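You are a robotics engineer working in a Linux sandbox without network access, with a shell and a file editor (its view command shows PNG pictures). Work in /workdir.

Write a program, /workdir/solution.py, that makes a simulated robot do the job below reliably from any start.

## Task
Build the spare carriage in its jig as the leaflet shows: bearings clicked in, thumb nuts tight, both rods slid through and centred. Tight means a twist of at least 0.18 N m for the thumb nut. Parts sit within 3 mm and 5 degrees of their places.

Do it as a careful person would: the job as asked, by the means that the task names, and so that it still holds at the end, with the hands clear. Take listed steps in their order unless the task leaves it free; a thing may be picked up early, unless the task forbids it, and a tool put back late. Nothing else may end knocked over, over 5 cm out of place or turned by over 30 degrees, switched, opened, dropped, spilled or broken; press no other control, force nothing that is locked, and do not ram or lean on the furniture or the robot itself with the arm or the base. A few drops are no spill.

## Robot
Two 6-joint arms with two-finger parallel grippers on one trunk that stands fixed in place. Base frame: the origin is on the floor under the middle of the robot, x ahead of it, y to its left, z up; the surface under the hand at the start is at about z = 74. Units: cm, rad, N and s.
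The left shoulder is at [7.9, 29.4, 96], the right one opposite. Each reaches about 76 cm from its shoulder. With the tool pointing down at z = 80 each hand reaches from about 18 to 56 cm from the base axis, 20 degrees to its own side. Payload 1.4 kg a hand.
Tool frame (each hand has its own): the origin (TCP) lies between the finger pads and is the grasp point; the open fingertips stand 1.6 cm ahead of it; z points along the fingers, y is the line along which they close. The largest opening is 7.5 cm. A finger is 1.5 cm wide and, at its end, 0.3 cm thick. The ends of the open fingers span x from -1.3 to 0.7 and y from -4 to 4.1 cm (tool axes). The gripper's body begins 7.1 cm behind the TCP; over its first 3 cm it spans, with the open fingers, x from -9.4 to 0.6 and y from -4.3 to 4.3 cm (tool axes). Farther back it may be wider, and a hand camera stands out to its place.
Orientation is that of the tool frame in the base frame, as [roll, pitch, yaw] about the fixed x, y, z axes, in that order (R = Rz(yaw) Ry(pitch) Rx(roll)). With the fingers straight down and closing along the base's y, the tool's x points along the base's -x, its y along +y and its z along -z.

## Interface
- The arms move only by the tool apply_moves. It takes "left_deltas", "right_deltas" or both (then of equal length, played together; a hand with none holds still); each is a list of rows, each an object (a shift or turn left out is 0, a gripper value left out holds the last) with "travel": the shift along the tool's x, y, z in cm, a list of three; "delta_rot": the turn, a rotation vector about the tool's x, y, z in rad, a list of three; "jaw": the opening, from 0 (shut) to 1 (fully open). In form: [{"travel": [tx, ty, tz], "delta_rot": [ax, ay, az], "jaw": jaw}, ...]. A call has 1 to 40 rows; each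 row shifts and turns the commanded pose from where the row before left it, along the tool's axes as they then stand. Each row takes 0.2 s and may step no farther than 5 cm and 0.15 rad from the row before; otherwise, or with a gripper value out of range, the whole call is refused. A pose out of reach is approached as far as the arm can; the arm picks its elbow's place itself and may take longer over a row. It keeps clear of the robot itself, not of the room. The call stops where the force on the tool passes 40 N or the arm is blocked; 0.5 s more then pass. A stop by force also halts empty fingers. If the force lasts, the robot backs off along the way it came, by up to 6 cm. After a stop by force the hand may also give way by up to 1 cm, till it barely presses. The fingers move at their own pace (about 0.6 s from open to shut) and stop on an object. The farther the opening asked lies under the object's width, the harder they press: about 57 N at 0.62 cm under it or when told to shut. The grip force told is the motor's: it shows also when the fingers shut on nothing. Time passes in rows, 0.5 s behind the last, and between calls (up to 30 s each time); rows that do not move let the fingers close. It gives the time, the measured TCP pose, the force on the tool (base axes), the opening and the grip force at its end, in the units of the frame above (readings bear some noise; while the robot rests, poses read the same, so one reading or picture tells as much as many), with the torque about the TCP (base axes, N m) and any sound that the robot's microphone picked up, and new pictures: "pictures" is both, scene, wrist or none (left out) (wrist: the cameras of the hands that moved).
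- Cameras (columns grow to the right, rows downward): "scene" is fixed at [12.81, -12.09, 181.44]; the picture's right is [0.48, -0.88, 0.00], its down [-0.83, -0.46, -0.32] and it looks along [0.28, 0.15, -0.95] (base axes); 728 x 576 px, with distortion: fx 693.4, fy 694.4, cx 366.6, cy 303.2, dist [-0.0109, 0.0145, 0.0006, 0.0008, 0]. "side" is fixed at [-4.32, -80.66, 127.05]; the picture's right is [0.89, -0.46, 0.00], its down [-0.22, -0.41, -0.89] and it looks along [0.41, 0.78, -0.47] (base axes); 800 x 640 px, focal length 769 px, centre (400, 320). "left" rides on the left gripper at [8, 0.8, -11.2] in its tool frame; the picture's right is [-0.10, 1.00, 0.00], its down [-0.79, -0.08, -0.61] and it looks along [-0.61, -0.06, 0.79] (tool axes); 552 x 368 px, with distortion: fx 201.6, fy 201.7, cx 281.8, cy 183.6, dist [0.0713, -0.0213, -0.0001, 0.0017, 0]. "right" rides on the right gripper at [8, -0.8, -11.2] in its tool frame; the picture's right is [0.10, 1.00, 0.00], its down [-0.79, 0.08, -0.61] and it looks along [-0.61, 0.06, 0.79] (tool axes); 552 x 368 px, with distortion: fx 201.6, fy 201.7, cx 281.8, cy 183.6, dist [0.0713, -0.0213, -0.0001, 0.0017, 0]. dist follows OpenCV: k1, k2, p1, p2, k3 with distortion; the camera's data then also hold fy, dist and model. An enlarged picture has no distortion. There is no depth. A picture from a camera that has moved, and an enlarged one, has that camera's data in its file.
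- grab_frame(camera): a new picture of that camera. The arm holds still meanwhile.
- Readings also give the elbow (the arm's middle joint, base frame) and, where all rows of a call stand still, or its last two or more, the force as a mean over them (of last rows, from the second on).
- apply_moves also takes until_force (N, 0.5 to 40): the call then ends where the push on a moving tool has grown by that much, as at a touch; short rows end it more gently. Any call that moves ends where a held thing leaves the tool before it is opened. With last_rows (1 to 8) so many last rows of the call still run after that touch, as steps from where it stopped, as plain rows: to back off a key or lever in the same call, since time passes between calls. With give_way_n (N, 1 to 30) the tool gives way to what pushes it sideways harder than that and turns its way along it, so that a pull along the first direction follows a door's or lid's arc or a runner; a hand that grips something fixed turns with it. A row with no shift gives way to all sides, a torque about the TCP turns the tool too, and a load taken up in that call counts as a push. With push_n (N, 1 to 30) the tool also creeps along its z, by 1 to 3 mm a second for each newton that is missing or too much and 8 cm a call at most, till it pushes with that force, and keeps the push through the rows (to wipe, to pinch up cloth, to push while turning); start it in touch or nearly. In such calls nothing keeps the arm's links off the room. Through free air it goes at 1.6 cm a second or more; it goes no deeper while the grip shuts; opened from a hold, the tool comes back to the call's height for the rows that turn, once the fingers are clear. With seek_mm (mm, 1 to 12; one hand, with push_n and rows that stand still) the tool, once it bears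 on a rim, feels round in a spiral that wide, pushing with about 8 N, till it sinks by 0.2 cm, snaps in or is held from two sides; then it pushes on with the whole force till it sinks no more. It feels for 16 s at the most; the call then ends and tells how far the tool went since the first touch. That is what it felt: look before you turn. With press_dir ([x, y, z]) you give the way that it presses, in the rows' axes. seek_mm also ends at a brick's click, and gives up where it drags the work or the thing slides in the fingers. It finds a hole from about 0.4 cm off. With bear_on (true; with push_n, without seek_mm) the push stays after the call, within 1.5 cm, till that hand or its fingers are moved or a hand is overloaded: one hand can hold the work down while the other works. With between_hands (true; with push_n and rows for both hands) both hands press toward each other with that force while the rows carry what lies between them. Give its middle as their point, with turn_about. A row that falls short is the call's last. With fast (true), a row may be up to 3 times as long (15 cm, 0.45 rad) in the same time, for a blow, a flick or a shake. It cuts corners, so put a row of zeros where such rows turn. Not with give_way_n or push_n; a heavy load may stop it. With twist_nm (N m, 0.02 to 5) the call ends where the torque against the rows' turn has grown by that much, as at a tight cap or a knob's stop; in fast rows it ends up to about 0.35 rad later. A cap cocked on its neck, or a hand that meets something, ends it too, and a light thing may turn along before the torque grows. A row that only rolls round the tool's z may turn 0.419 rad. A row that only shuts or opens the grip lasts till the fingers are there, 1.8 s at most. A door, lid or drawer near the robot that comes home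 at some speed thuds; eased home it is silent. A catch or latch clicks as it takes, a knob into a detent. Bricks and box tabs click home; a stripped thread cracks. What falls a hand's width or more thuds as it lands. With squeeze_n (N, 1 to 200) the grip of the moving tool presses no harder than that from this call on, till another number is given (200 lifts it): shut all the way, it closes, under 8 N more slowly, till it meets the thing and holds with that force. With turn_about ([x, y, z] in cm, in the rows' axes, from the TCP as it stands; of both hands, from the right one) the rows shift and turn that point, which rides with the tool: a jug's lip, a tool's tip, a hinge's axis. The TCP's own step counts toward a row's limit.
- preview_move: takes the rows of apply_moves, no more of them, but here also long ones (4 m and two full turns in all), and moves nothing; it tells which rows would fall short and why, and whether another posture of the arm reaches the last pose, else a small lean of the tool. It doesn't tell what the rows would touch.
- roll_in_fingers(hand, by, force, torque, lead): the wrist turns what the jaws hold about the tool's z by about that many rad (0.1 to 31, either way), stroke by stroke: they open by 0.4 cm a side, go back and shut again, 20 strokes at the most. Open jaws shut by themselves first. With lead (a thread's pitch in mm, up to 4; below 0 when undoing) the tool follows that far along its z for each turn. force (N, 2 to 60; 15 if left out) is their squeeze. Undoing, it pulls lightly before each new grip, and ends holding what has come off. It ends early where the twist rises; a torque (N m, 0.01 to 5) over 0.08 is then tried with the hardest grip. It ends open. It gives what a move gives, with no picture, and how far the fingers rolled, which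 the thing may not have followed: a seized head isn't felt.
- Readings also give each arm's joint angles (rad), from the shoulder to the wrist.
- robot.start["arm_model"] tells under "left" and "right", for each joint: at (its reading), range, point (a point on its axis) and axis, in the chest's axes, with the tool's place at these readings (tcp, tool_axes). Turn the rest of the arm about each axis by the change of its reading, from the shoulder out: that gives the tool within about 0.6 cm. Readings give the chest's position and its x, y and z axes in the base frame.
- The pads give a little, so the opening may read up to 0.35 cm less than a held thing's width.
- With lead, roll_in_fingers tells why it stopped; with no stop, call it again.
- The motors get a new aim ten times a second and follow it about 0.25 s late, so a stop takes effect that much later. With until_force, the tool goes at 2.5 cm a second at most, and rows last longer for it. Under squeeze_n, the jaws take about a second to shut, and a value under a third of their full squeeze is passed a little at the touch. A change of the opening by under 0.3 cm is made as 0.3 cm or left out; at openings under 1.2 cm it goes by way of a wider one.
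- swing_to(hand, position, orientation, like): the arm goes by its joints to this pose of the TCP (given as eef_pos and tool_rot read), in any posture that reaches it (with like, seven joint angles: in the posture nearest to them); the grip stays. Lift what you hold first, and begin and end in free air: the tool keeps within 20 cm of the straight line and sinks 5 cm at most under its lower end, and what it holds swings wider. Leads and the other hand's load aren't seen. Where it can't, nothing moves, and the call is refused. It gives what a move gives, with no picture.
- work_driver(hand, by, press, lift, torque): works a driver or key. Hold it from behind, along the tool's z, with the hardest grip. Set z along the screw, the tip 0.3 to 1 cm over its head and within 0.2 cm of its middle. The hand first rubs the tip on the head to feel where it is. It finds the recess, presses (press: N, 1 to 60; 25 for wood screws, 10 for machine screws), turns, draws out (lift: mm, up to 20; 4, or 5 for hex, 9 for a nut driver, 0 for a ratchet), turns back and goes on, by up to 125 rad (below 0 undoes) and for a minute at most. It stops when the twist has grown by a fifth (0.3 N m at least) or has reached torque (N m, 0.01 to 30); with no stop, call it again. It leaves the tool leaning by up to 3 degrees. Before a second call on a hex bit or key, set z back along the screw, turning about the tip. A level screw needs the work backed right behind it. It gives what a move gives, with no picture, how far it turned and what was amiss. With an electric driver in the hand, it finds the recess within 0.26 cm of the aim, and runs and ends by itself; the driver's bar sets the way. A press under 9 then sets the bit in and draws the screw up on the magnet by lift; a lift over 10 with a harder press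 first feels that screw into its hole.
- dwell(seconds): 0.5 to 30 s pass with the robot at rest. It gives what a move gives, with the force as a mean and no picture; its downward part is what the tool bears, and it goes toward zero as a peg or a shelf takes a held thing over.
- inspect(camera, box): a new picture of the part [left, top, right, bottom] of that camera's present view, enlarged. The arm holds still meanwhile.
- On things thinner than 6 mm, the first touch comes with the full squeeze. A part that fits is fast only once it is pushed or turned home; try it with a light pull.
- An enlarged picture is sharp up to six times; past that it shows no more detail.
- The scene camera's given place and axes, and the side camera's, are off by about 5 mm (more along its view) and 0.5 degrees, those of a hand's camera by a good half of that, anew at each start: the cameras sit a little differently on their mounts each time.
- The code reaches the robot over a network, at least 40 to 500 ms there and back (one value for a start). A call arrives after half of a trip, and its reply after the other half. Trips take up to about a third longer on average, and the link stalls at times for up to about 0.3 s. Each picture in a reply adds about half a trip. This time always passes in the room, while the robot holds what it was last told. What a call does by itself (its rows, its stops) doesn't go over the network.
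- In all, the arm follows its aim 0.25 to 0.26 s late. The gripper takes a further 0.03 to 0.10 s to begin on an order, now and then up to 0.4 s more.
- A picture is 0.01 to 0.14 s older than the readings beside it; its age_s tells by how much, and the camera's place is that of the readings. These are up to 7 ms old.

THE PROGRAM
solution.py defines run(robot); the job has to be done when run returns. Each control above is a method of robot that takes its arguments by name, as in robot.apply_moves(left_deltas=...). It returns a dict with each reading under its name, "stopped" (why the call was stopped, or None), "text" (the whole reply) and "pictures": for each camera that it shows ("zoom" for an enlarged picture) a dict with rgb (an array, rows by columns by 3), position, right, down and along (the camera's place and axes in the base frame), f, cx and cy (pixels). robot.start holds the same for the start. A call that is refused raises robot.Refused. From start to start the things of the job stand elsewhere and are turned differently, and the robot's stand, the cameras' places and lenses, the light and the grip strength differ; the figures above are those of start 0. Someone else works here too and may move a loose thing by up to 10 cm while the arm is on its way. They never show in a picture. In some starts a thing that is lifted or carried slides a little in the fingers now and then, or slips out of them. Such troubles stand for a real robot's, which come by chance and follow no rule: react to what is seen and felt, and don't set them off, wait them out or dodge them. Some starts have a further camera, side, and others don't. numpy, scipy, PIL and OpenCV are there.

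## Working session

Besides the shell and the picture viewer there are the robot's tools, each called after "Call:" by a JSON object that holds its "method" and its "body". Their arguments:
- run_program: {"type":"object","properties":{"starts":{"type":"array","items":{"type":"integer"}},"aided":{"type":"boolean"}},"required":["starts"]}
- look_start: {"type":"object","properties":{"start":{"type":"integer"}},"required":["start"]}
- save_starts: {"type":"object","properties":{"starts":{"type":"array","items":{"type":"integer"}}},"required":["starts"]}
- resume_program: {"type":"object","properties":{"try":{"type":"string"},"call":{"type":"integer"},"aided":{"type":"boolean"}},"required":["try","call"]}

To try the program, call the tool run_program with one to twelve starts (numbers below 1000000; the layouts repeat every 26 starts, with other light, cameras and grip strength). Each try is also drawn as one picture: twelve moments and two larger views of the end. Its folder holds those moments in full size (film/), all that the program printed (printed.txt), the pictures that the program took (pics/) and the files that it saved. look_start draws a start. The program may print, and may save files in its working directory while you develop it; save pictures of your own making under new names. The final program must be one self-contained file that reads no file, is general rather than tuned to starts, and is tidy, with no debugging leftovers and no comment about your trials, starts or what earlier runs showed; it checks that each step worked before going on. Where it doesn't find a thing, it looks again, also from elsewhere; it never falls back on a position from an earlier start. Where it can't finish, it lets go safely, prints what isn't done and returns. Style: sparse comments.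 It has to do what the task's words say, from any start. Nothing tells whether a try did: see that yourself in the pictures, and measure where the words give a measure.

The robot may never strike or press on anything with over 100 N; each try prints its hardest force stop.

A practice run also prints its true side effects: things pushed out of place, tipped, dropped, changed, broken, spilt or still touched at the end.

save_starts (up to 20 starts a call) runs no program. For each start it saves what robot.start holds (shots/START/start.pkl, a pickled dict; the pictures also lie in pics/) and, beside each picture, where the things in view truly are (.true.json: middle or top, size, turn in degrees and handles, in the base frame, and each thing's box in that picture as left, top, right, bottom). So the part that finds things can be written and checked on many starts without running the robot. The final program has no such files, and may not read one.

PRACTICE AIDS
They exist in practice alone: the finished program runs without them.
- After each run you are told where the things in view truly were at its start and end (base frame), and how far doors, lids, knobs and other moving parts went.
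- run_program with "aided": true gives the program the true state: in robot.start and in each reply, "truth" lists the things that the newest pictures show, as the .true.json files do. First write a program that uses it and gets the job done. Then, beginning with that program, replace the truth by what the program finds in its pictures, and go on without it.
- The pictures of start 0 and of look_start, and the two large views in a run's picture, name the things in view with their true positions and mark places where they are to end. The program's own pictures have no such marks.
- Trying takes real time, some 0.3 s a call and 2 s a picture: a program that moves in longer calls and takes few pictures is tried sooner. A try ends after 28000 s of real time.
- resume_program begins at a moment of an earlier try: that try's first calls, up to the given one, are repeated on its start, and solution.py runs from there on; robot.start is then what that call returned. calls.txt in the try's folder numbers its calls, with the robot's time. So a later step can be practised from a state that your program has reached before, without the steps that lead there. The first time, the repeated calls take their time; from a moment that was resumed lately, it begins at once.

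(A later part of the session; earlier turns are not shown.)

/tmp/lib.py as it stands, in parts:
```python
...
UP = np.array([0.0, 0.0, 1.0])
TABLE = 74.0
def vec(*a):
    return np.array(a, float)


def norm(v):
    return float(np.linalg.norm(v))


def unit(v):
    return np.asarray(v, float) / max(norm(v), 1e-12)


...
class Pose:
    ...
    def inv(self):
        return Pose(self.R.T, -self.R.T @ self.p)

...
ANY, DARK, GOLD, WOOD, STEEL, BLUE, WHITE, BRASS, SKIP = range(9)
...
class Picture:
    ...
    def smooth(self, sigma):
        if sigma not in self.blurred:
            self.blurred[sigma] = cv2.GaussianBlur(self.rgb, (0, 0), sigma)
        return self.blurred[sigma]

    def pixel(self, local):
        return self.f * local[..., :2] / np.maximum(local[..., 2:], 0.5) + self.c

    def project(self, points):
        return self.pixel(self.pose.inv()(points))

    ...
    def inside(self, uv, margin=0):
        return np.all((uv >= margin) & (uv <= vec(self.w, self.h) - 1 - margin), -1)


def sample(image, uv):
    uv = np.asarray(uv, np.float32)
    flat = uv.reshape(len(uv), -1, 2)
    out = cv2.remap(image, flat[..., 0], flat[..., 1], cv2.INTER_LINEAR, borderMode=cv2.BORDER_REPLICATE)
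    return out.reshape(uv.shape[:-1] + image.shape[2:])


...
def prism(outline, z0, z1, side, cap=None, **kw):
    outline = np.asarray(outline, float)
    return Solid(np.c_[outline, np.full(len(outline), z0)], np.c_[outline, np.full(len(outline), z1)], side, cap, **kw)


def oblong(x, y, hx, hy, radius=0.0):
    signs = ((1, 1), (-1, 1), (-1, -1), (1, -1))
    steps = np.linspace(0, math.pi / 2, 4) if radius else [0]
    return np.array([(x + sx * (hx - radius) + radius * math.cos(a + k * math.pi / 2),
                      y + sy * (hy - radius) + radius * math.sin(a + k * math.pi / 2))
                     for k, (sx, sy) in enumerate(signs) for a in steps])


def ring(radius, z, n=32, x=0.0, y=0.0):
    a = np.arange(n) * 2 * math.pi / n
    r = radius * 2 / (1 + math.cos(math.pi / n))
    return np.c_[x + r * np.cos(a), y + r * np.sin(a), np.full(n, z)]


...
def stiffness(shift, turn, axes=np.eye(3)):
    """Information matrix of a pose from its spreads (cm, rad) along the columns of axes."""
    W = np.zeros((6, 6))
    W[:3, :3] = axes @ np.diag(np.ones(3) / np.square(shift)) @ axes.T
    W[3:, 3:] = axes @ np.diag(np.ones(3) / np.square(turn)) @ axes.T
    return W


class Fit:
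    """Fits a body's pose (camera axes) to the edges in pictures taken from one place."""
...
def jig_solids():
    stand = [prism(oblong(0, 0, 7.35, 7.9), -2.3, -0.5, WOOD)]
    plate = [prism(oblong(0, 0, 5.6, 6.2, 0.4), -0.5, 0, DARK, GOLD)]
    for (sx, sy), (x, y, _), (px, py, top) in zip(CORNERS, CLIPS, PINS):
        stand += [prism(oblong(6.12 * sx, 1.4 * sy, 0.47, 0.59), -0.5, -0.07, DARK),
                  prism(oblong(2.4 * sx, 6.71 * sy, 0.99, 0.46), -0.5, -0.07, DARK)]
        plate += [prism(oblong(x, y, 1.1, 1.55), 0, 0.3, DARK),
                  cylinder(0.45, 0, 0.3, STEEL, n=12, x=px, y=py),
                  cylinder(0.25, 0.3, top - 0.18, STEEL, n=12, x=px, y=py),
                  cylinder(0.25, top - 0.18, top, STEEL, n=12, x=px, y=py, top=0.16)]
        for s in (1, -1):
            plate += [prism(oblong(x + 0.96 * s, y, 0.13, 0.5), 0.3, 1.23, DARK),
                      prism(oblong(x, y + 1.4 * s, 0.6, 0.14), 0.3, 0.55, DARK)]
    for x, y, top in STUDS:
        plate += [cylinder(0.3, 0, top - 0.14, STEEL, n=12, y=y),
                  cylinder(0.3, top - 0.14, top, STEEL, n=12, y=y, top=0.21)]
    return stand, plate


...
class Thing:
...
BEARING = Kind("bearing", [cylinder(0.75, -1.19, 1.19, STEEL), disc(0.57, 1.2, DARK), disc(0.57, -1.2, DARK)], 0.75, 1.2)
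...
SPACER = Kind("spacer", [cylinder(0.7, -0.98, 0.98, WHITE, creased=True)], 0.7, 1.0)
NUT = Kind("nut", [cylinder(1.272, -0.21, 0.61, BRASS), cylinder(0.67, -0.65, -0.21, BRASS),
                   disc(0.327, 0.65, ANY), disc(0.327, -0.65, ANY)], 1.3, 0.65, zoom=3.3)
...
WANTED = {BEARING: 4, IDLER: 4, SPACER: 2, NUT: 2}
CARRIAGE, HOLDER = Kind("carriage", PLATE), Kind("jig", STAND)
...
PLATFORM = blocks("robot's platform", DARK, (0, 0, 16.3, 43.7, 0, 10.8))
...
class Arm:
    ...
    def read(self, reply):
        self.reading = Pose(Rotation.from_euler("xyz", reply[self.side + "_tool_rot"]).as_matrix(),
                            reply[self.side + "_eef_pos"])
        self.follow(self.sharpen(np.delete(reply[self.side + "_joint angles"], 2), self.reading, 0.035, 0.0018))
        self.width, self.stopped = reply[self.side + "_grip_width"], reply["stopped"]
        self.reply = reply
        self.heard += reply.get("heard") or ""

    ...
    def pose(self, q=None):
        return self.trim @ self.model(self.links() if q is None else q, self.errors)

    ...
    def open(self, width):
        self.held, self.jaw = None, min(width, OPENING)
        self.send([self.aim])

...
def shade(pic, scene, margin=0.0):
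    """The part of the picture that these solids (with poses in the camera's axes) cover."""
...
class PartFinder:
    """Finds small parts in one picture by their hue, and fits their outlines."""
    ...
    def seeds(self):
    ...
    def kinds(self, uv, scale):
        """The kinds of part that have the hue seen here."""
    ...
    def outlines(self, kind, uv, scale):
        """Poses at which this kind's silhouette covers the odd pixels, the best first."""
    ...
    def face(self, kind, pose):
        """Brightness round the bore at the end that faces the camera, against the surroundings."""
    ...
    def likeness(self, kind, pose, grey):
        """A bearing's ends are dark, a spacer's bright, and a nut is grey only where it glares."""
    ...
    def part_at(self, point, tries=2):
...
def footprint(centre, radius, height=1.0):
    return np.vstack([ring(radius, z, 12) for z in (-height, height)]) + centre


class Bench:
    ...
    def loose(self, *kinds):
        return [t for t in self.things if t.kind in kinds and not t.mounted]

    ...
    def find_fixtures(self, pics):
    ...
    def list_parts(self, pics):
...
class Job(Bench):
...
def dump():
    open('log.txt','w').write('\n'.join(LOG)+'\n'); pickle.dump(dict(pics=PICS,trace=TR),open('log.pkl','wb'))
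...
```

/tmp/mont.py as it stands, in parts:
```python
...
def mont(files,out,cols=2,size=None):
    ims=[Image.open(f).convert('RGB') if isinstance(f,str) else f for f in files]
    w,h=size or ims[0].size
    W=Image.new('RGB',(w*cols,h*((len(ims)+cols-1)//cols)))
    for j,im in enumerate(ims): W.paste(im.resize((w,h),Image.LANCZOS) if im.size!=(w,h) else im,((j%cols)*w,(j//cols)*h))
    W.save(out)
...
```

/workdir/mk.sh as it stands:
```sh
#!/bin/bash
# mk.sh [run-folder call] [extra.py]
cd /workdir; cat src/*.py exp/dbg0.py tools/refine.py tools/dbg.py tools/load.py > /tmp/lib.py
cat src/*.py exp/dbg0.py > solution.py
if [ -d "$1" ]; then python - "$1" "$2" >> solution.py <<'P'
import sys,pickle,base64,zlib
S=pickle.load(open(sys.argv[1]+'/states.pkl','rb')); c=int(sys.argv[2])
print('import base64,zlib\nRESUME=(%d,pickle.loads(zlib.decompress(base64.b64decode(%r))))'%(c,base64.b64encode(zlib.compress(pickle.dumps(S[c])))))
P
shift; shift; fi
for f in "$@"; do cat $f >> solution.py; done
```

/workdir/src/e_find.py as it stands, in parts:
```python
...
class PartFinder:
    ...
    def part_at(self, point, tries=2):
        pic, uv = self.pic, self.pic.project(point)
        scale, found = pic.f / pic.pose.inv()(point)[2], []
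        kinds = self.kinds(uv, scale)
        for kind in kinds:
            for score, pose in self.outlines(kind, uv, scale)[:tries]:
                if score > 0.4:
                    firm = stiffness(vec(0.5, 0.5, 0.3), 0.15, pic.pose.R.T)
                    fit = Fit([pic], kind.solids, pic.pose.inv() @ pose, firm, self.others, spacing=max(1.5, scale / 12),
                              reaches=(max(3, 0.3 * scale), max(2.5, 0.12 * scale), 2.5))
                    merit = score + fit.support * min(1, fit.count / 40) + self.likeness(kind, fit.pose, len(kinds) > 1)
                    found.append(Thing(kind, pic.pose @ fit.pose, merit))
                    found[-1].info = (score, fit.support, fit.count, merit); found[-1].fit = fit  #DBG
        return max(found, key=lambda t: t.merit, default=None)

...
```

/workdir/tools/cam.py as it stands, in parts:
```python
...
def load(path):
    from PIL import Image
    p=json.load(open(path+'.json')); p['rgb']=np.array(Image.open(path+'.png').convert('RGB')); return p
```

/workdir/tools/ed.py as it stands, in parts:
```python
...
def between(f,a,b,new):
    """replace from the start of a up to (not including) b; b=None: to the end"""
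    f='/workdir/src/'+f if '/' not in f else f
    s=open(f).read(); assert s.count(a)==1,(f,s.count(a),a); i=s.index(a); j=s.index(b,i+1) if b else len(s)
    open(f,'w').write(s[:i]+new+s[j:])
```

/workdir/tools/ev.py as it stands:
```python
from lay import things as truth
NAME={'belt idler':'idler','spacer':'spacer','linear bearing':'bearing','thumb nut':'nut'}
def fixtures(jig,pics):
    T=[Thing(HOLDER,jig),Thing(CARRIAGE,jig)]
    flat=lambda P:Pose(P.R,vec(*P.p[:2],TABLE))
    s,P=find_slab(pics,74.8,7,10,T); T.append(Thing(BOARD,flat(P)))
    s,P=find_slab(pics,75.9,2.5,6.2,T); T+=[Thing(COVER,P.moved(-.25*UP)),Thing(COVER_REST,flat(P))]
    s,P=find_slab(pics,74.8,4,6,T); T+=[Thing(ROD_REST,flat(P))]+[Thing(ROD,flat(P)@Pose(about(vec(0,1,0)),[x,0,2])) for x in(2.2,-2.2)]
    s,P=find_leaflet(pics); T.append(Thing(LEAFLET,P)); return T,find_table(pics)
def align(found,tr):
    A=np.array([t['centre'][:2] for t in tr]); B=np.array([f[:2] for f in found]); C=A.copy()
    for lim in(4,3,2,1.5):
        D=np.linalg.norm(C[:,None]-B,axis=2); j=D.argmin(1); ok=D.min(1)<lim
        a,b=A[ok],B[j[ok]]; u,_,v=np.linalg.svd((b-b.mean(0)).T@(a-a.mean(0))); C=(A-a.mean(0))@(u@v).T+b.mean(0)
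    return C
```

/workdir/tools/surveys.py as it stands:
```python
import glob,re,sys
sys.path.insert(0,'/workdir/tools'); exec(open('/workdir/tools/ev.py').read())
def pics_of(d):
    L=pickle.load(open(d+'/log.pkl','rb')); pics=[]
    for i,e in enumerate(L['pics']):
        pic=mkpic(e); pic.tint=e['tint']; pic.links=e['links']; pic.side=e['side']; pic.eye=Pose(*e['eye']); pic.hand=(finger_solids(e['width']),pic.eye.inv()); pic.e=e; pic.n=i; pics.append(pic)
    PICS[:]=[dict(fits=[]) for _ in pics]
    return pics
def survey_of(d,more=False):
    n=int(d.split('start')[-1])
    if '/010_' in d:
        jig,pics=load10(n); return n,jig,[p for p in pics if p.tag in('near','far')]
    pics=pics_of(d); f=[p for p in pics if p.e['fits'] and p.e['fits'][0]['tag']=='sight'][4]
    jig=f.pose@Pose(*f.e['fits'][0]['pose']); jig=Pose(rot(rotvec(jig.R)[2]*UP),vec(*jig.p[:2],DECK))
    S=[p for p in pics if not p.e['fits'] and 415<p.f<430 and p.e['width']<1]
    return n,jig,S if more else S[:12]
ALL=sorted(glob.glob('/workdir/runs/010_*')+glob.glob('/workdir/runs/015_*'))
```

View /tmp/o.png

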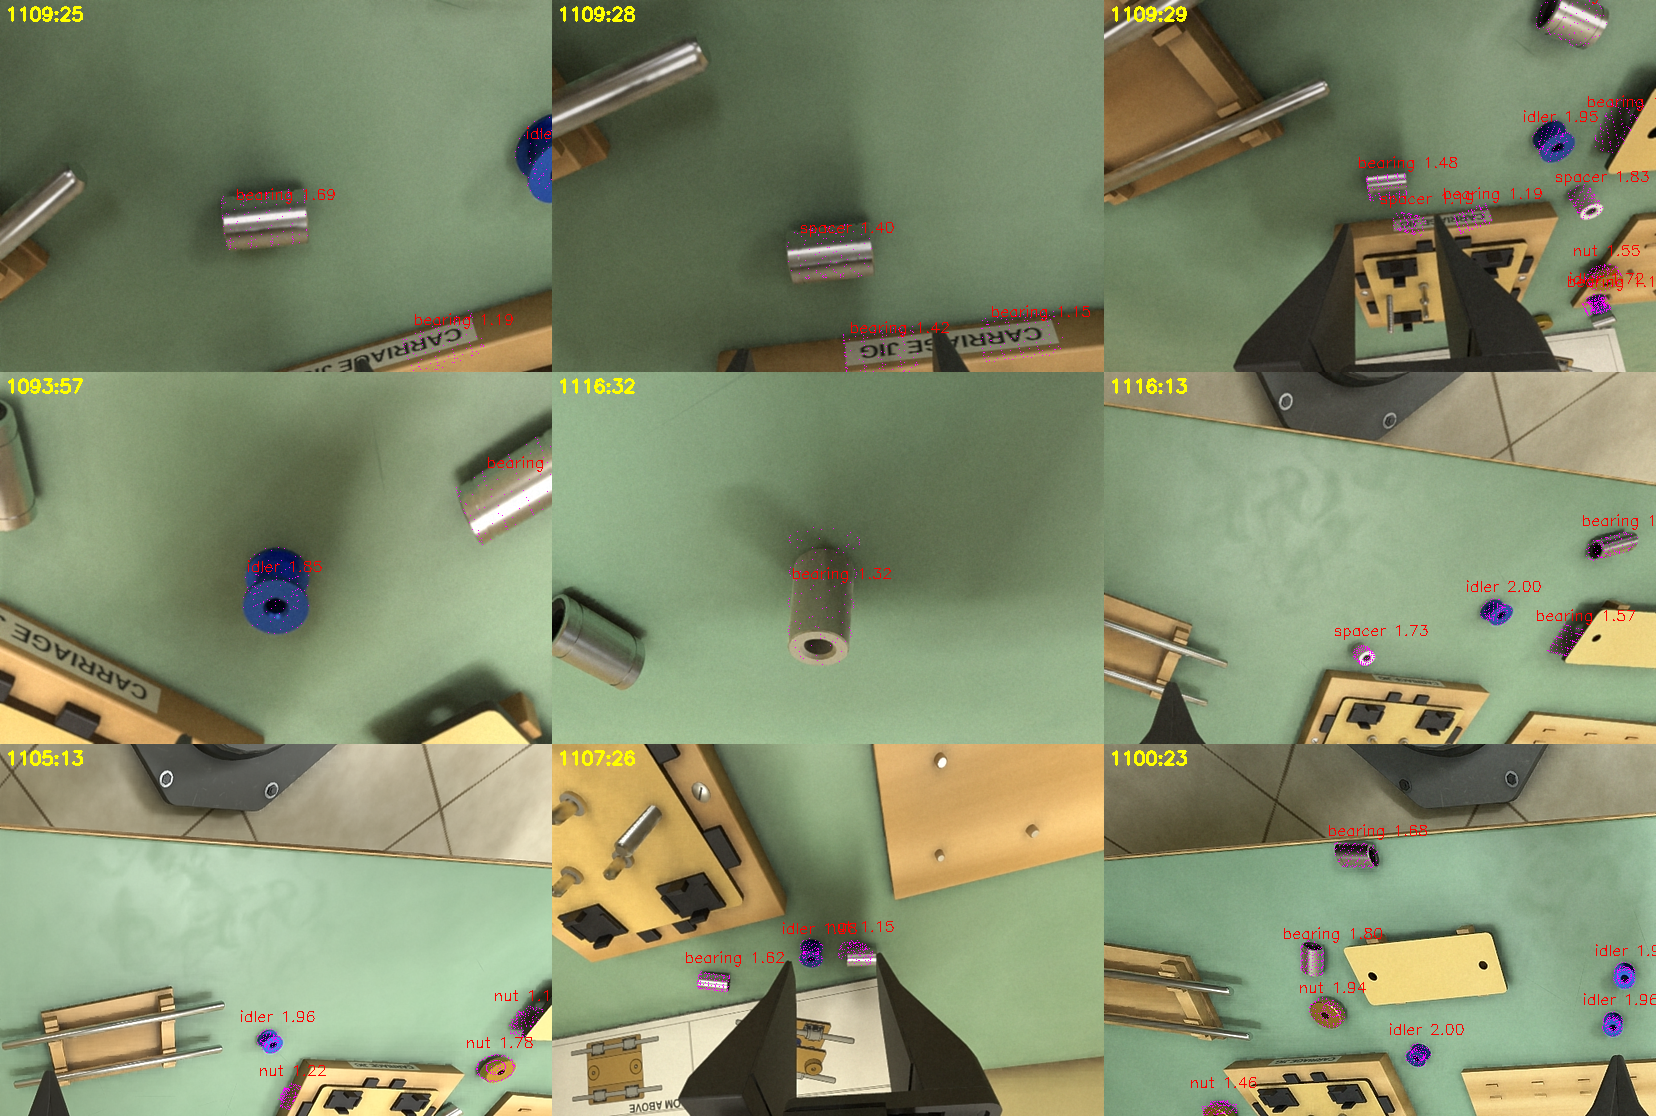

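```bash
cd /workdir && cat > /tmp/e.py <<'E'
import sys; sys.path.insert(0,'/workdir/tools'); from ed import *
sub('c_models.py','''    stand = [prism(oblong(0, 0, 7.35, 7.9), -2.3, -0.5, WOOD)]
''','''    label = prism(oblong(-7.36, 0, 0.01, 3.7), -1.95, -0.85, SKIP)
    stand = [prism(oblong(0, 0, 7.35, 7.9), -2.3, -0.5, WOOD), label]
''')
E
python /tmp/e.py && ./mk.sh && cat > /tmp/feat.py <<'E'
exec(open('/tmp/lib.py').read()); exec(open('tools/surveys.py').read())
from multiprocessing import Pool
def one(d):
    n,jig,pics=survey_of(d,True); job=Job.__new__(Job); job.jig=jig; job.things=[Thing(PLATFORM, Pose(p=TABLE * UP)),Thing(HOLDER,jig),Thing(CARRIAGE,jig)]
    if not job.find_fixtures(pics): return []
    job.list_parts(pics); P=job.loose(*WANTED); tr=[t for t in truth(n) if t['name'] in NAME]; C=align([p.pose.p for p in P],tr); out=[]
    allp=pics+([p for p in pics_of(d) if any(f['tag'] in('seen','measure') for f in p.e['fits'])] if '/015' in d else [])
    for pic in allp:
        F=PartFinder(pic,job.things,job.table,.6)
        for s in F.seeds():
            j=int(np.argmin(np.linalg.norm(C-s[:2],axis=1))); lab=NAME[tr[j]['name']] if norm(C[j]-s[:2])<2.2 else None
            if lab is None and hasattr(pic,'e'):
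                for f in pic.e['fits']:
                    if f['tag'] in('seen','measure') and n in(1095,1098,1107,1109) and norm((pic.pose@Pose(*f['pose'])).p-s)<1.3 and f['support']>.6 and norm(s-jig.p)>11: lab='bearing?'
            if lab in('bearing','spacer','nut','bearing?') and len(F.kinds(pic.project(s),pic.f/pic.pose.inv()(s)[2]))>1 and pic.inside(pic.project(footprint(s,1.3,1))).all():
                F.pic.blurred={}; out.append((n,getattr(pic,'n',-1),lab,s,copy.copy(F)))
    return out
cv2.setNumThreads(1); S=[]
with Pool(2) as p:
    for st in p.map(one,ALL): S+=st
pickle.dump(S,open('/tmp/grey.pkl','wb')); print(len(S))
E
time OMP_NUM_THREADS=1 python /tmp/feat.py; ls -la /tmp/grey.pkl; free -g
```

```text
381
-rw-r--r-- 1 agent agent 1379624875 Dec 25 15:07 /tmp/grey.pkl
               total        used        free      shared  buff/cache   available
Mem:               3           0           2           0           1           3
Swap:              0           0           0
real	1m36.492s
user	3m0.713s
sys	0m6.048s
```

```bash
cd /workdir && cat > /tmp/f2.py <<'E'
exec(open('/tmp/lib.py').read())
S=pickle.load(open('/tmp/grey.pkl','rb')); out=[]
def shine(F,kind,pose):
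    pic=F.pic; pts=np.vstack([ring(kind.radius,z*kind.half,48) for z in(-.5,0,.5)]); X=pose(pts); nrm=(pts*(1,1,0))@pose.R.T/kind.radius
    facing=-np.sum(nrm*X,1)/np.linalg.norm(X,axis=1); uv=pic.pixel(X); ok=(facing>.45)&pic.inside(uv)&(sample(F.hidden,uv)<.5)
    if ok.sum()<12: return np.nan,np.nan
    L=np.log(sample(pic.smooth(.8)[...,1],uv)+8); d=np.abs(L-np.roll(L,2))[ok&np.roll(ok,2)]
    return float(np.percentile(L[ok],92)-np.percentile(L[ok],8)),float(d.mean()) if len(d) else np.nan
for k in range(len(S)):
    n,i,lab,s,F=S[k]; pic=F.pic; uv=pic.project(s); scale=pic.f/pic.pose.inv()(s)[2]; rec=dict(n=n,i=i,lab=lab,scale=scale,D=norm(s-pic.pose.p),crop=sample(pic.rgb,uv+scale/20*np.stack(np.meshgrid(*[np.arange(-50,50)]*2),-1)).astype(np.uint8),c=[])
    for kind in(BEARING,SPACER,NUT):
        for r,(score,pose) in enumerate(F.outlines(kind,uv,scale)[:3]):
            if score>.35:
                firm=stiffness(vec(.5,.5,.3),.15,pic.pose.R.T)
                fit=Fit([pic],kind.solids,pic.pose.inv()@pose,firm,F.others,spacing=max(1.5,scale/12),reaches=(max(3,.3*scale),max(2.5,.12*scale),2.5))
                W=pic.pose@fit.pose
                rec['c'].append(dict(kind=kind.name,r=r,score=score,sup=fit.support,count=fit.count,face=F.face(kind,fit.pose),like=F.likeness(kind,fit.pose,True),up=abs(W.R[2,2]),shine=shine(F,kind,fit.pose),dz=W.p[2]-pose.p[2]))
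    out.append(rec); S[k]=None
pickle.dump(out,open('/tmp/feat.pkl','wb'))
E
time python /tmp/f2.py; cat > /tmp/f3.py <<'E'
import pickle,numpy as np
np.set_printoptions(precision=2,suppress=True,linewidth=200)
R=pickle.load(open('/tmp/feat.pkl','rb'))
for lab in('bearing','spacer'):
  for lo,hi in((0,25),(25,45),(45,200)):
    X=[];Fc=[]
    for r in R:
        if r['lab'].startswith(lab) and lo<=r['D']<hi:
            c=max([c for c in r['c'] if c['kind']==lab],key=lambda c:c['score']+c['sup'],default=None)
            if c and c['score']+c['sup']>1.1: X.append(c['shine']); Fc.append(c['face'] or np.nan)
    X=np.array(X); print(lab,lo,hi,len(X),'range',np.nanpercentile(X[:,0],[0,5,25,50,75,95,100]),'diff',np.nanpercentile(X[:,1],[0,5,25,50,75,95,100]),'face',np.nanpercentile(Fc,[0,5,50,95,100]))
E
python /tmp/f3.py
```

```text
bearing 0 25 47 range [0.27 0.66 0.73 0.86 1.04 1.2  1.36] diff [0.08 0.15 0.21 0.27 0.36 0.43 0.45] face [0.13 0.13 0.18 0.24 0.25]
bearing 25 45 146 range [0.21 0.25 0.52 0.67 0.81 1.07 1.5 ] diff [0.06 0.07 0.14 0.17 0.21 0.25 0.29] face [0.14 0.2  0.36 0.5  0.7 ]
bearing 45 200 76 range [0.18 0.21 0.41 0.53 0.71 0.88 1.01] diff [0.05 0.07 0.12 0.15 0.18 0.24 0.28] face [0.15 0.18 0.26 0.49 0.87]
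spacer 0 25 11 range [0.2  0.21 0.24 0.38 0.48 0.64 0.66] diff [0.05 0.05 0.06 0.08 0.1  0.13 0.13] face [0.79 0.81 1.19 1.44 1.46]
spacer 25 45 49 range [0.12 0.13 0.22 0.25 0.32 0.45 0.5 ] diff [0.01 0.02 0.02 0.04 0.05 0.08 0.09] face [1.26 1.26 1.43 1.56 1.6 ]
spacer 45 200 46 range [0.1  0.15 0.2  0.25 0.37 0.42 0.45] diff [0.01 0.01 0.03 0.04 0.05 0.07 0.07] face [1.17 1.2  1.35 1.58 1.66]
real	1m6.824s
user	1m5.644s
sys	0m1.095s
```

```bash
cd /workdir && cat > /tmp/f3.py <<'E'
import pickle,numpy as np,sys,cv2
sys.path.insert(0,'tools'); from mont import mont; from PIL import Image
np.set_printoptions(precision=2,suppress=True,linewidth=200)
R=pickle.load(open('/tmp/feat.pkl','rb'))
ramp=lambda x,a,b:np.clip((x-a)/(b-a),0,1)
def merit(c,w,a,b):
    d=c['shine'][1]; s=0.5 if np.isnan(d) else ramp(d,a,b)
    return c['score']+c['sup']*min(1,c['count']/40)+c['like']+{'bearing':-w*.6*(1-s),'spacer':-w*s,'nut':0}[c['kind']]
for tries in(2,3):
  for w,a,b in((0,.07,.14),(.3,.07,.14),(.5,.07,.14),(.5,.08,.18),(.5,.06,.12)):
    M=[]
    for r in R:
        lab=r['lab'].rstrip('?'); C=[c for c in r['c'] if c['r']<tries and c['score']>.4]
        t=max([merit(c,w,a,b) for c in C if c['kind']==lab],default=0); o=max([merit(c,w,a,b) for c in C if c['kind']!=lab],default=0); M.append((t,o))
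    M=np.array(M); f=M.max(1)>1.15; print(tries,w,a,b,'found',f.sum(),'wrong',(f&(M[:,1]>M[:,0])).sum(),'margin<.15',(f&(M[:,0]-M[:,1]<.15)).sum(),'<.3',(f&(M[:,0]-M[:,1]<.3)).sum(),'right>1.15',((M[:,0]>1.15)&(M[:,0]>M[:,1])).sum())
    if (tries,w,a)==(3,.5,.07): K=M
ims=[]
for k in np.argsort(np.where(K.max(1)>1.1,K[:,0]-K[:,1],9))[:8].tolist()+[k for k in np.argsort(K[:,0]) if R[k]['D']<45][:16]:
    r=R[k]; im=cv2.resize(r['crop'],(200,200)); cv2.putText(im,'%d:%d %s %.0f'%(r['n'],r['i'],r['lab'][:4],r['D']),(2,14),0,.45,(255,0,0),1); cv2.putText(im,'%.2f %.2f'%tuple(K[k]),(2,195),0,.5,(255,0,0),1); ims.append(Image.fromarray(im))
    if len(ims)<=5: print(r['n'],r['i'],r['lab'],[(c['kind'][:2],round(float(c['score']),2),round(c['sup'],2),round(float(c['like']),2),round(c['shine'][1],2),round(float(c['up']),1)) for c in r['c'] if c['kind']!='nut'])
mont(ims,'/tmp/o.png',8)
E
python /tmp/f3.py
```

```text
2 0 0.07 0.14 found 378 wrong 6 margin<.15 36 <.3 109 right>1.15 372
2 0.3 0.07 0.14 found 377 wrong 3 margin<.15 8 <.3 20 right>1.15 374
2 0.5 0.07 0.14 found 375 wrong 5 margin<.15 9 <.3 18 right>1.15 370
2 0.5 0.08 0.18 found 374 wrong 7 margin<.15 13 <.3 29 right>1.15 367
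2 0.5 0.06 0.12 found 375 wrong 5 margin<.15 6 <.3 13 right>1.15 370
3 0 0.07 0.14 found 378 wrong 6 margin<.15 39 <.3 116 right>1.15 372
3 0.3 0.07 0.14 found 377 wrong 4 margin<.15 10 <.3 25 right>1.15 373
3 0.5 0.07 0.14 found 375 wrong 7 margin<.15 11 <.3 24 right>1.15 368
3 0.5 0.08 0.18 found 375 wrong 9 margin<.15 18 <.3 36 right>1.15 366
3 0.5 0.06 0.12 found 375 wrong 7 margin<.15 9 <.3 18 right>1.15 368
1116 32 spacer [('be', 0.82, 0.35, -0.28, 0.08, 1.0), ('be', 0.81, 0.46, 0.05, 0.17, 0.5), ('be', 0.77, 0.53, 0.0, 0.09, 0.8), ('sp', 0.8, 0.66, -0.37, 0.07, 1.0), ('sp', 0.76, 0.53, -0.15, 0.09, 0.6), ('sp', 0.69, 0.58, -0.15, 0.08, 0.9)]
1100 20 bearing [('be', 0.76, 0.79, 0.15, 0.09, 0.1), ('be', 0.75, 0.79, 0.15, 0.09, 0.1), ('be', 0.71, 0.87, 0.0, 0.1, 0.5), ('sp', 0.76, 0.77, -0.06, 0.27, 0.9), ('sp', 0.75, 0.85, 0.05, 0.07, 0.2), ('sp', 0.72, 0.81, -0.15, 0.07, 0.2)]
1048 -1 bearing [('be', 0.81, 0.88, 0.15, 0.07, 0.0), ('be', 0.76, 0.79, 0.15, 0.09, 0.0), ('be', 0.76, 0.65, 0.0, 0.08, 0.6), ('sp', 0.78, 0.85, 0.05, 0.07, 0.1), ('sp', 0.77, 0.67, -0.02, 0.08, 0.9), ('sp', 0.75, 0.83, 0.05, 0.07, 0.0)]
1109 19 bearing [('be', 0.83, 0.68, 0.05, 0.07, 0.3), ('be', 0.82, 0.9, 0.15, 0.06, 0.0), ('be', 0.81, 0.85, 0.15, 0.06, 0.0), ('sp', 0.82, 0.82, 0.05, 0.06, 0.1), ('sp', 0.8, 0.75, -0.15, 0.06, 0.6), ('sp', 0.78, 0.82, -0.15, 0.06, 0.1)]
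1109 20 bearing [('be', 0.81, 0.65, -0.44, 0.09, 0.6), ('be', 0.8, 0.87, 0.15, 0.06, 0.0), ('be', 0.8, 0.89, 0.15, 0.06, 0.0), ('sp', 0.8, 0.75, 0.05, 0.05, 0.1), ('sp', 0.78, 0.75, -0.15, 0.06, 0.6), ('sp', 0.77, 0.76, 0.05, 0.05, 0.1)]
```

View /tmp/o.png

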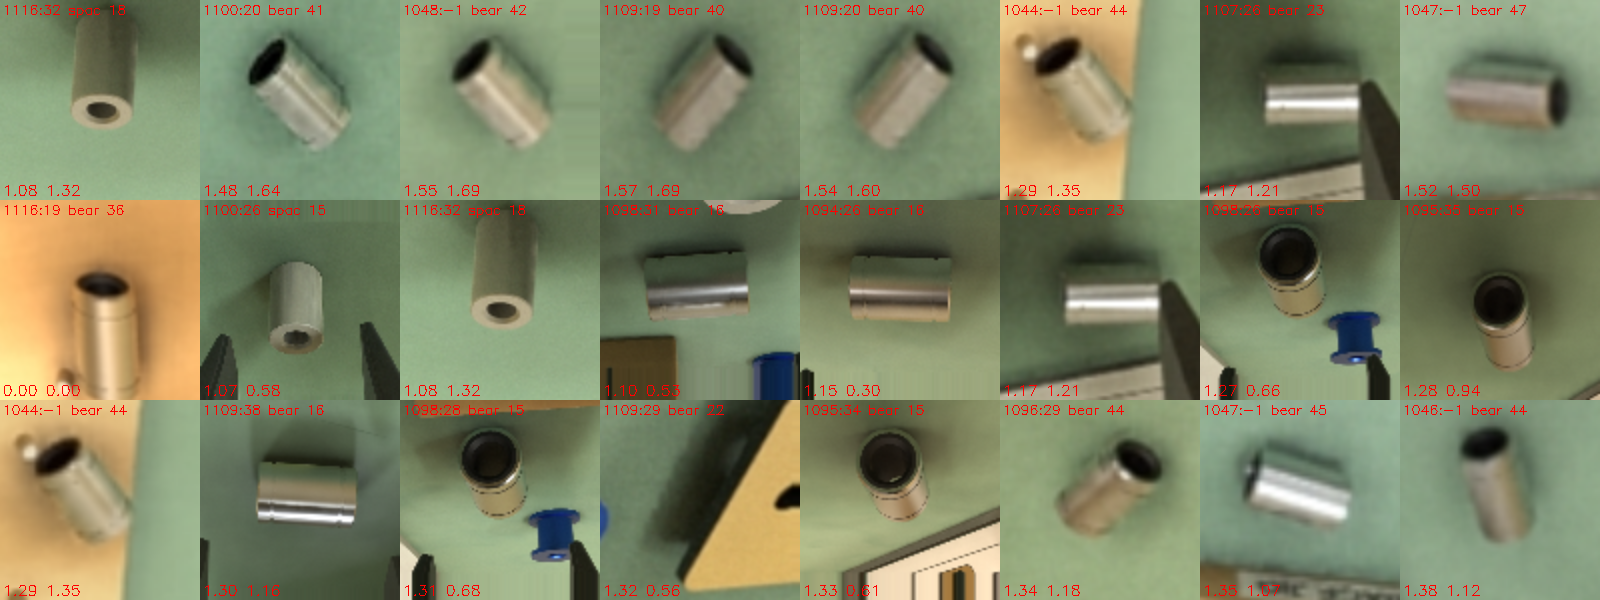

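```bash
cd /workdir && python - <<'E'
s=open('/tmp/f2.py').read()
s=s.replace("for k in range(len(S)):","""def dark(F,kind,pose):
    pic=F.pic; light=pic.smooth(.8)[...,1]; m=(shade(pic,[(kind.solids,pose)],.15)>0)&(F.hidden<.5); c=(shade(pic,[(kind.solids,pose)])>0)&(F.hidden<.5)
    if c.sum()<10: return (1,1,1)
    facing=-unit(pose.p)@pose.R[:,2]; uv=pic.pixel(pose(ring(.52,math.copysign(kind.half,facing),16)))
    return np.percentile(light[m],4)/np.percentile(light[c],60),np.percentile(light[m],8)/np.percentile(light[c],60),np.median(sample(light,uv))/np.percentile(light[c],60)
for k in range(len(S)):""").replace("shine=shine(F,kind,fit.pose)","shine=shine(F,kind,fit.pose),dark=dark(F,kind,fit.pose),facing=abs(unit(fit.pose.p)@fit.pose.R[:,2])")
open('/tmp/f2.py','w').write(s)
E
python /tmp/f2.py; cat > /tmp/f4.py <<'E'
import pickle,numpy as np,sys,cv2
np.set_printoptions(precision=2,suppress=True,linewidth=200)
R=pickle.load(open('/tmp/feat.pkl','rb'))
for lab in('bearing','spacer'):
  for lo,hi in((0,25),(25,200)):
    X=[]
    for r in R:
        if r['lab'].startswith(lab) and lo<=r['D']<hi:
            c=max([c for c in r['c'] if c['kind']==lab],key=lambda c:c['score']+c['sup']+c['like'],default=None)
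            if c and c['score']+c['sup']>1.1: X.append((*c['dark'],c['shine'][1],c['facing']))
    X=np.array(X); P=[0,2,10,50,90,98,100]; print(lab,lo,len(X),'d4',np.percentile(X[:,0],P),'d8',np.percentile(X[:,1],P),'face',np.percentile(X[X[:,4]>.3,2],P))
    if lab=='bearing': print('   dull ones: d4',np.sort(X[X[:,3]<.15,0])[::-1][:20])
E
python /tmp/f4.py
```

```text
bearing 0 47 d4 [0.07 0.07 0.09 0.37 0.52 0.57 0.63] d8 [0.08 0.09 0.11 0.45 0.58 0.64 0.66] face [0.18 0.18 0.22 0.31 0.46 0.68 0.75]
   dull ones: d4 [0.35 0.11]
bearing 25 222 d4 [0.02 0.06 0.1  0.36 0.57 0.65 0.75] d8 [0.1  0.17 0.23 0.52 0.66 0.72 0.77] face [0.22 0.26 0.33 0.48 0.59 0.67 0.72]
   dull ones: d4 [0.66 0.64 0.62 0.61 0.61 0.59 0.57 0.56 0.56 0.56 0.56 0.55 0.55 0.55 0.55 0.54 0.53 0.52 0.52 0.5 ]
spacer 0 11 d4 [0.36 0.36 0.36 0.52 0.66 0.66 0.66] d8 [0.45 0.45 0.47 0.57 0.7  0.71 0.72] face [0.92 0.92 0.96 1.18 1.53 1.59 1.6 ]
spacer 25 95 d4 [0.24 0.28 0.38 0.6  0.74 0.78 0.83] d8 [0.43 0.47 0.5  0.65 0.78 0.82 0.85] face [1.08 1.11 1.18 1.39 1.65 1.8  1.91]
```

```bash
cd /workdir && cat > /tmp/e.py <<'E'
import sys; sys.path.insert(0,'/workdir/tools'); from ed import *
between('e_find.py','    def face(self, kind, pose):','    def part_at(','''    def likeness(self, kind, pose, grey):
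        """A bearing has dark ends and a streaky shine, a spacer neither; a nut is grey only where it glares."""
        pic, light = self.pic, self.pic.smooth(0.8)[..., 1] + 8
        upward, facing = abs((pic.pose.R @ pose.R)[2, 2]), -unit(pose.p) @ pose.R[:, 2]
        usual = 0.1 * (upward < 0.25 if kind is BEARING else upward > 0.95)
        body = (shade(pic, [(kind.solids, pose)]) > 0) & (self.hidden < 0.5)
        if not grey or not body.any():
            return usual
        seen = lambda points: sample(light, pic.pixel(pose(points))) / np.percentile(light[body], 60)
        near, far = (np.median(seen(ring(0.7 * kind.radius, math.copysign(kind.half, s * facing), 16))) for s in (1, -1))
        if kind is NUT:
            return usual - 0.55 + 0.45 * ramp(near, 0.7, 0.95) * (abs(facing) > 0.3) * ramp(np.median(light[body]), 170, 210)
        side = np.vstack([ring(kind.radius, z * kind.half, 48) for z in (-0.5, 0, 0.5)])
        front = (side * (1, 1, 0)) @ pose.R.T @ -unit(pose.p) > 0.45 * kind.radius
        streaks = np.abs(np.log(seen(side) / np.roll(seen(side), 2)))[front & np.roll(front, 2)]
        shine = ramp(streaks.mean(), 0.07, 0.16) if len(streaks) > 8 else 0.5
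        if kind is BEARING:
            return usual - (0.5 * ramp(near, 0.65, 0.95) + 0.1 * (1 - shine) if abs(facing) > 0.3 else 0.5 * (1 - shine))
        return usual - 0.5 * max(ramp(near, 0.95, 0.7) * (abs(facing) > 0.3), ramp(far, 0.75, 0.55)) - 0.35 * shine

''')
E
python /tmp/e.py; ./mk.sh; cat > /tmp/f5.py <<'E'
exec(open('/tmp/lib.py').read())
import sys; sys.path.insert(0,'tools'); from mont import mont; from PIL import Image
S=pickle.load(open('/tmp/grey.pkl','rb')); R=pickle.load(open('/tmp/feat.pkl','rb')); K=[]
for k in range(len(S)):
    n,i,lab,s,F=S[k]; lab=lab.rstrip('?'); F.__class__=PartFinder; m={}
    for kind in(BEARING,SPACER,NUT):
        F.kinds=lambda *a:[kind,kind]; t=F.part_at(s,1+(kind is not NUT)); m[kind.name]=t.merit if t else 0
    K.append((m[lab],max(v for q,v in m.items() if q!=lab))); R[k]['m']=m; S[k]=None
K=np.array(K); f=K.max(1)>1.15; print('found',f.sum(),'wrong',(f&(K[:,1]>K[:,0])).sum(),'margin<.15',(f&(K[:,0]-K[:,1]<.15)).sum(),'<.3',(f&(K[:,0]-K[:,1]<.3)).sum(),'right>1.15',((K[:,0]>1.15)&(K[:,0]>K[:,1])).sum(),'nuts',[(r['n'],r['i'],np.round(list(r['m'].values()),2)) for r in R if r['lab']=='nut'])
ims=[]
for k in np.argsort(np.where(K.max(1)>1.1,K[:,0]-K[:,1],9))[:8].tolist()+[k for k in np.argsort(K[:,0]) if R[k]['D']<45][:8]:
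    r=R[k]; im=cv2.resize(r['crop'],(200,200)); cv2.putText(im,'%d:%d %s %.0f'%(r['n'],r['i'],r['lab'][:4],r['D']),(2,14),0,.45,(255,0,0),1); cv2.putText(im,'%.2f %.2f %.2f'%tuple(r['m'].values()),(2,195),0,.5,(255,0,0),1); ims.append(Image.fromarray(im))
mont(ims,'/tmp/o.png',8)
E
time python /tmp/f5.py
```

```text
found 373 wrong 4 margin<.15 16 <.3 33 right>1.15 369 nuts [(1040, -1, array([0.76, 0.9 , 1.74])), (1092, 23, array([0.96, 0.92, 1.68])), (1116, 22, array([0.99, 0.42, 1.74]))]
real	1m34.012s
user	1m32.124s
sys	0m1.469s
```

View /tmp/o.png

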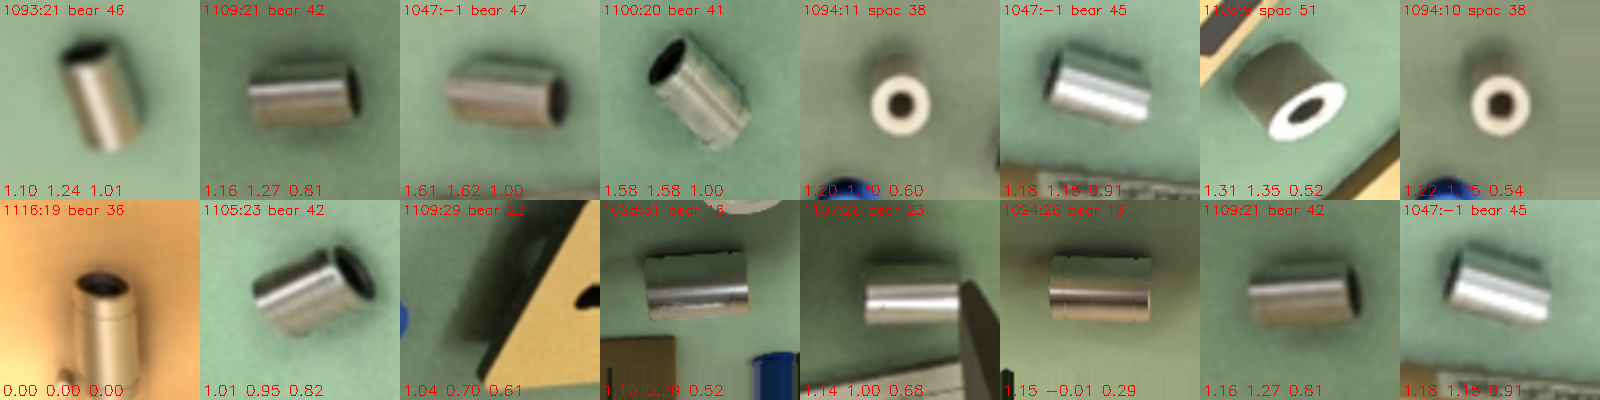

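```bash
cd /workdir && cat > /tmp/e.py <<'E'
import sys; sys.path.insert(0,'/workdir/tools'); from ed import *
between('e_find.py','    def likeness(self, kind, pose, grey):','    def part_at(','''    def face(self, kind, pose):
        """Brightness round the bore at the end that faces the camera, against the surroundings."""
        pic, light = self.pic, self.pic.smooth(0.8)[..., 1]
        facing = -unit(pose.p) @ pose.R[:, 2]
        uv = pic.pixel(pose(ring(0.8 if kind is NUT else 0.5, math.copysign(kind.half, facing), 16)))
        uv = uv[pic.inside(uv) & (sample(self.hidden, uv) < 0.5)]
        near = (shade(pic, [(kind.solids, pose)], 1.5) > 0) & (self.odd < 0.2) & (self.hidden < 0.5)
        if abs(facing) < 0.3 or len(uv) < 6 or not near.any():
            return None
        return np.median(sample(light, uv)) / np.percentile((np.where(self.hue[..., 0] > 0.2, 0.85, 1) * light)[near], 70)

    def shine(self, kind, pose):
        """How streaky the part's side is, from 0 (matt) to 1 (polished)."""
        side = np.vstack([ring(kind.radius, z * kind.half, 48) for z in (-0.5, 0, 0.5)])
        front = (side * (1, 1, 0)) @ pose.R.T @ -unit(pose.p) > 0.45 * kind.radius
        light = np.log(sample(self.pic.smooth(0.8), self.pic.pixel(pose(side)))[:, 1] + 8)
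        streaks = np.abs(light - np.roll(light, 2))[front & np.roll(front, 2)]
        return ramp(streaks.mean(), 0.07, 0.14) if len(streaks) > 8 else 0.5

    def likeness(self, kind, pose, grey):
        """A bearing shines and has dark ends, a spacer is matt and bright, and a nut is grey only where it glares."""
        upward = abs((self.pic.pose.R @ pose.R)[2, 2])
        usual = 0.1 * (upward < 0.25 if kind is BEARING else upward > 0.95)
        if not grey:
            return usual
        if kind is BEARING:
            usual -= 0.18 * (1 - self.shine(kind, pose))
        elif kind is SPACER:
            usual -= 0.35 * self.shine(kind, pose) + 0.12 * (upward < 0.95)
        face = self.face(kind, pose)
        if face is None:
            return usual + {BEARING: 0.0, SPACER: -0.15, NUT: -0.6}[kind]
        bounds = {BEARING: (1.0, 0.65), SPACER: (0.5 + 0.1 * upward, 0.75 + 0.15 * upward), NUT: (1.0, 1.25)}[kind]
        return usual + 0.6 * ramp(face, *bounds) - 0.55

''')
sub('e_find.py','''                    found.append(Thing(kind, pic.pose @ fit.pose, merit))
''','''                    known = any(t.kind is kind and not t.mounted and norm(t.pose.p - pose.p) < 1.5 for t in self.things)
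                    found.append(Thing(kind, pic.pose @ fit.pose, merit + 0.12 * known))
''')
E
python /tmp/e.py; ./mk.sh; sed -i 's/F.__class__=PartFinder;/F.__class__=PartFinder; F.things=[t for t in F.things if t.kind.name not in("bearing","spacer","nut","idler")];/' /tmp/f5.py; time python /tmp/f5.py
```

```text
found 377 wrong 0 margin<.15 5 <.3 13 right>1.15 377 nuts [(1040, -1, array([1.08, 0.83, 1.89])), (1092, 23, array([1.21, 0.83, 1.83])), (1116, 22, array([1.21, 0.65, 1.89]))]
real	1m36.933s
user	1m33.696s
sys	0m1.866s
```

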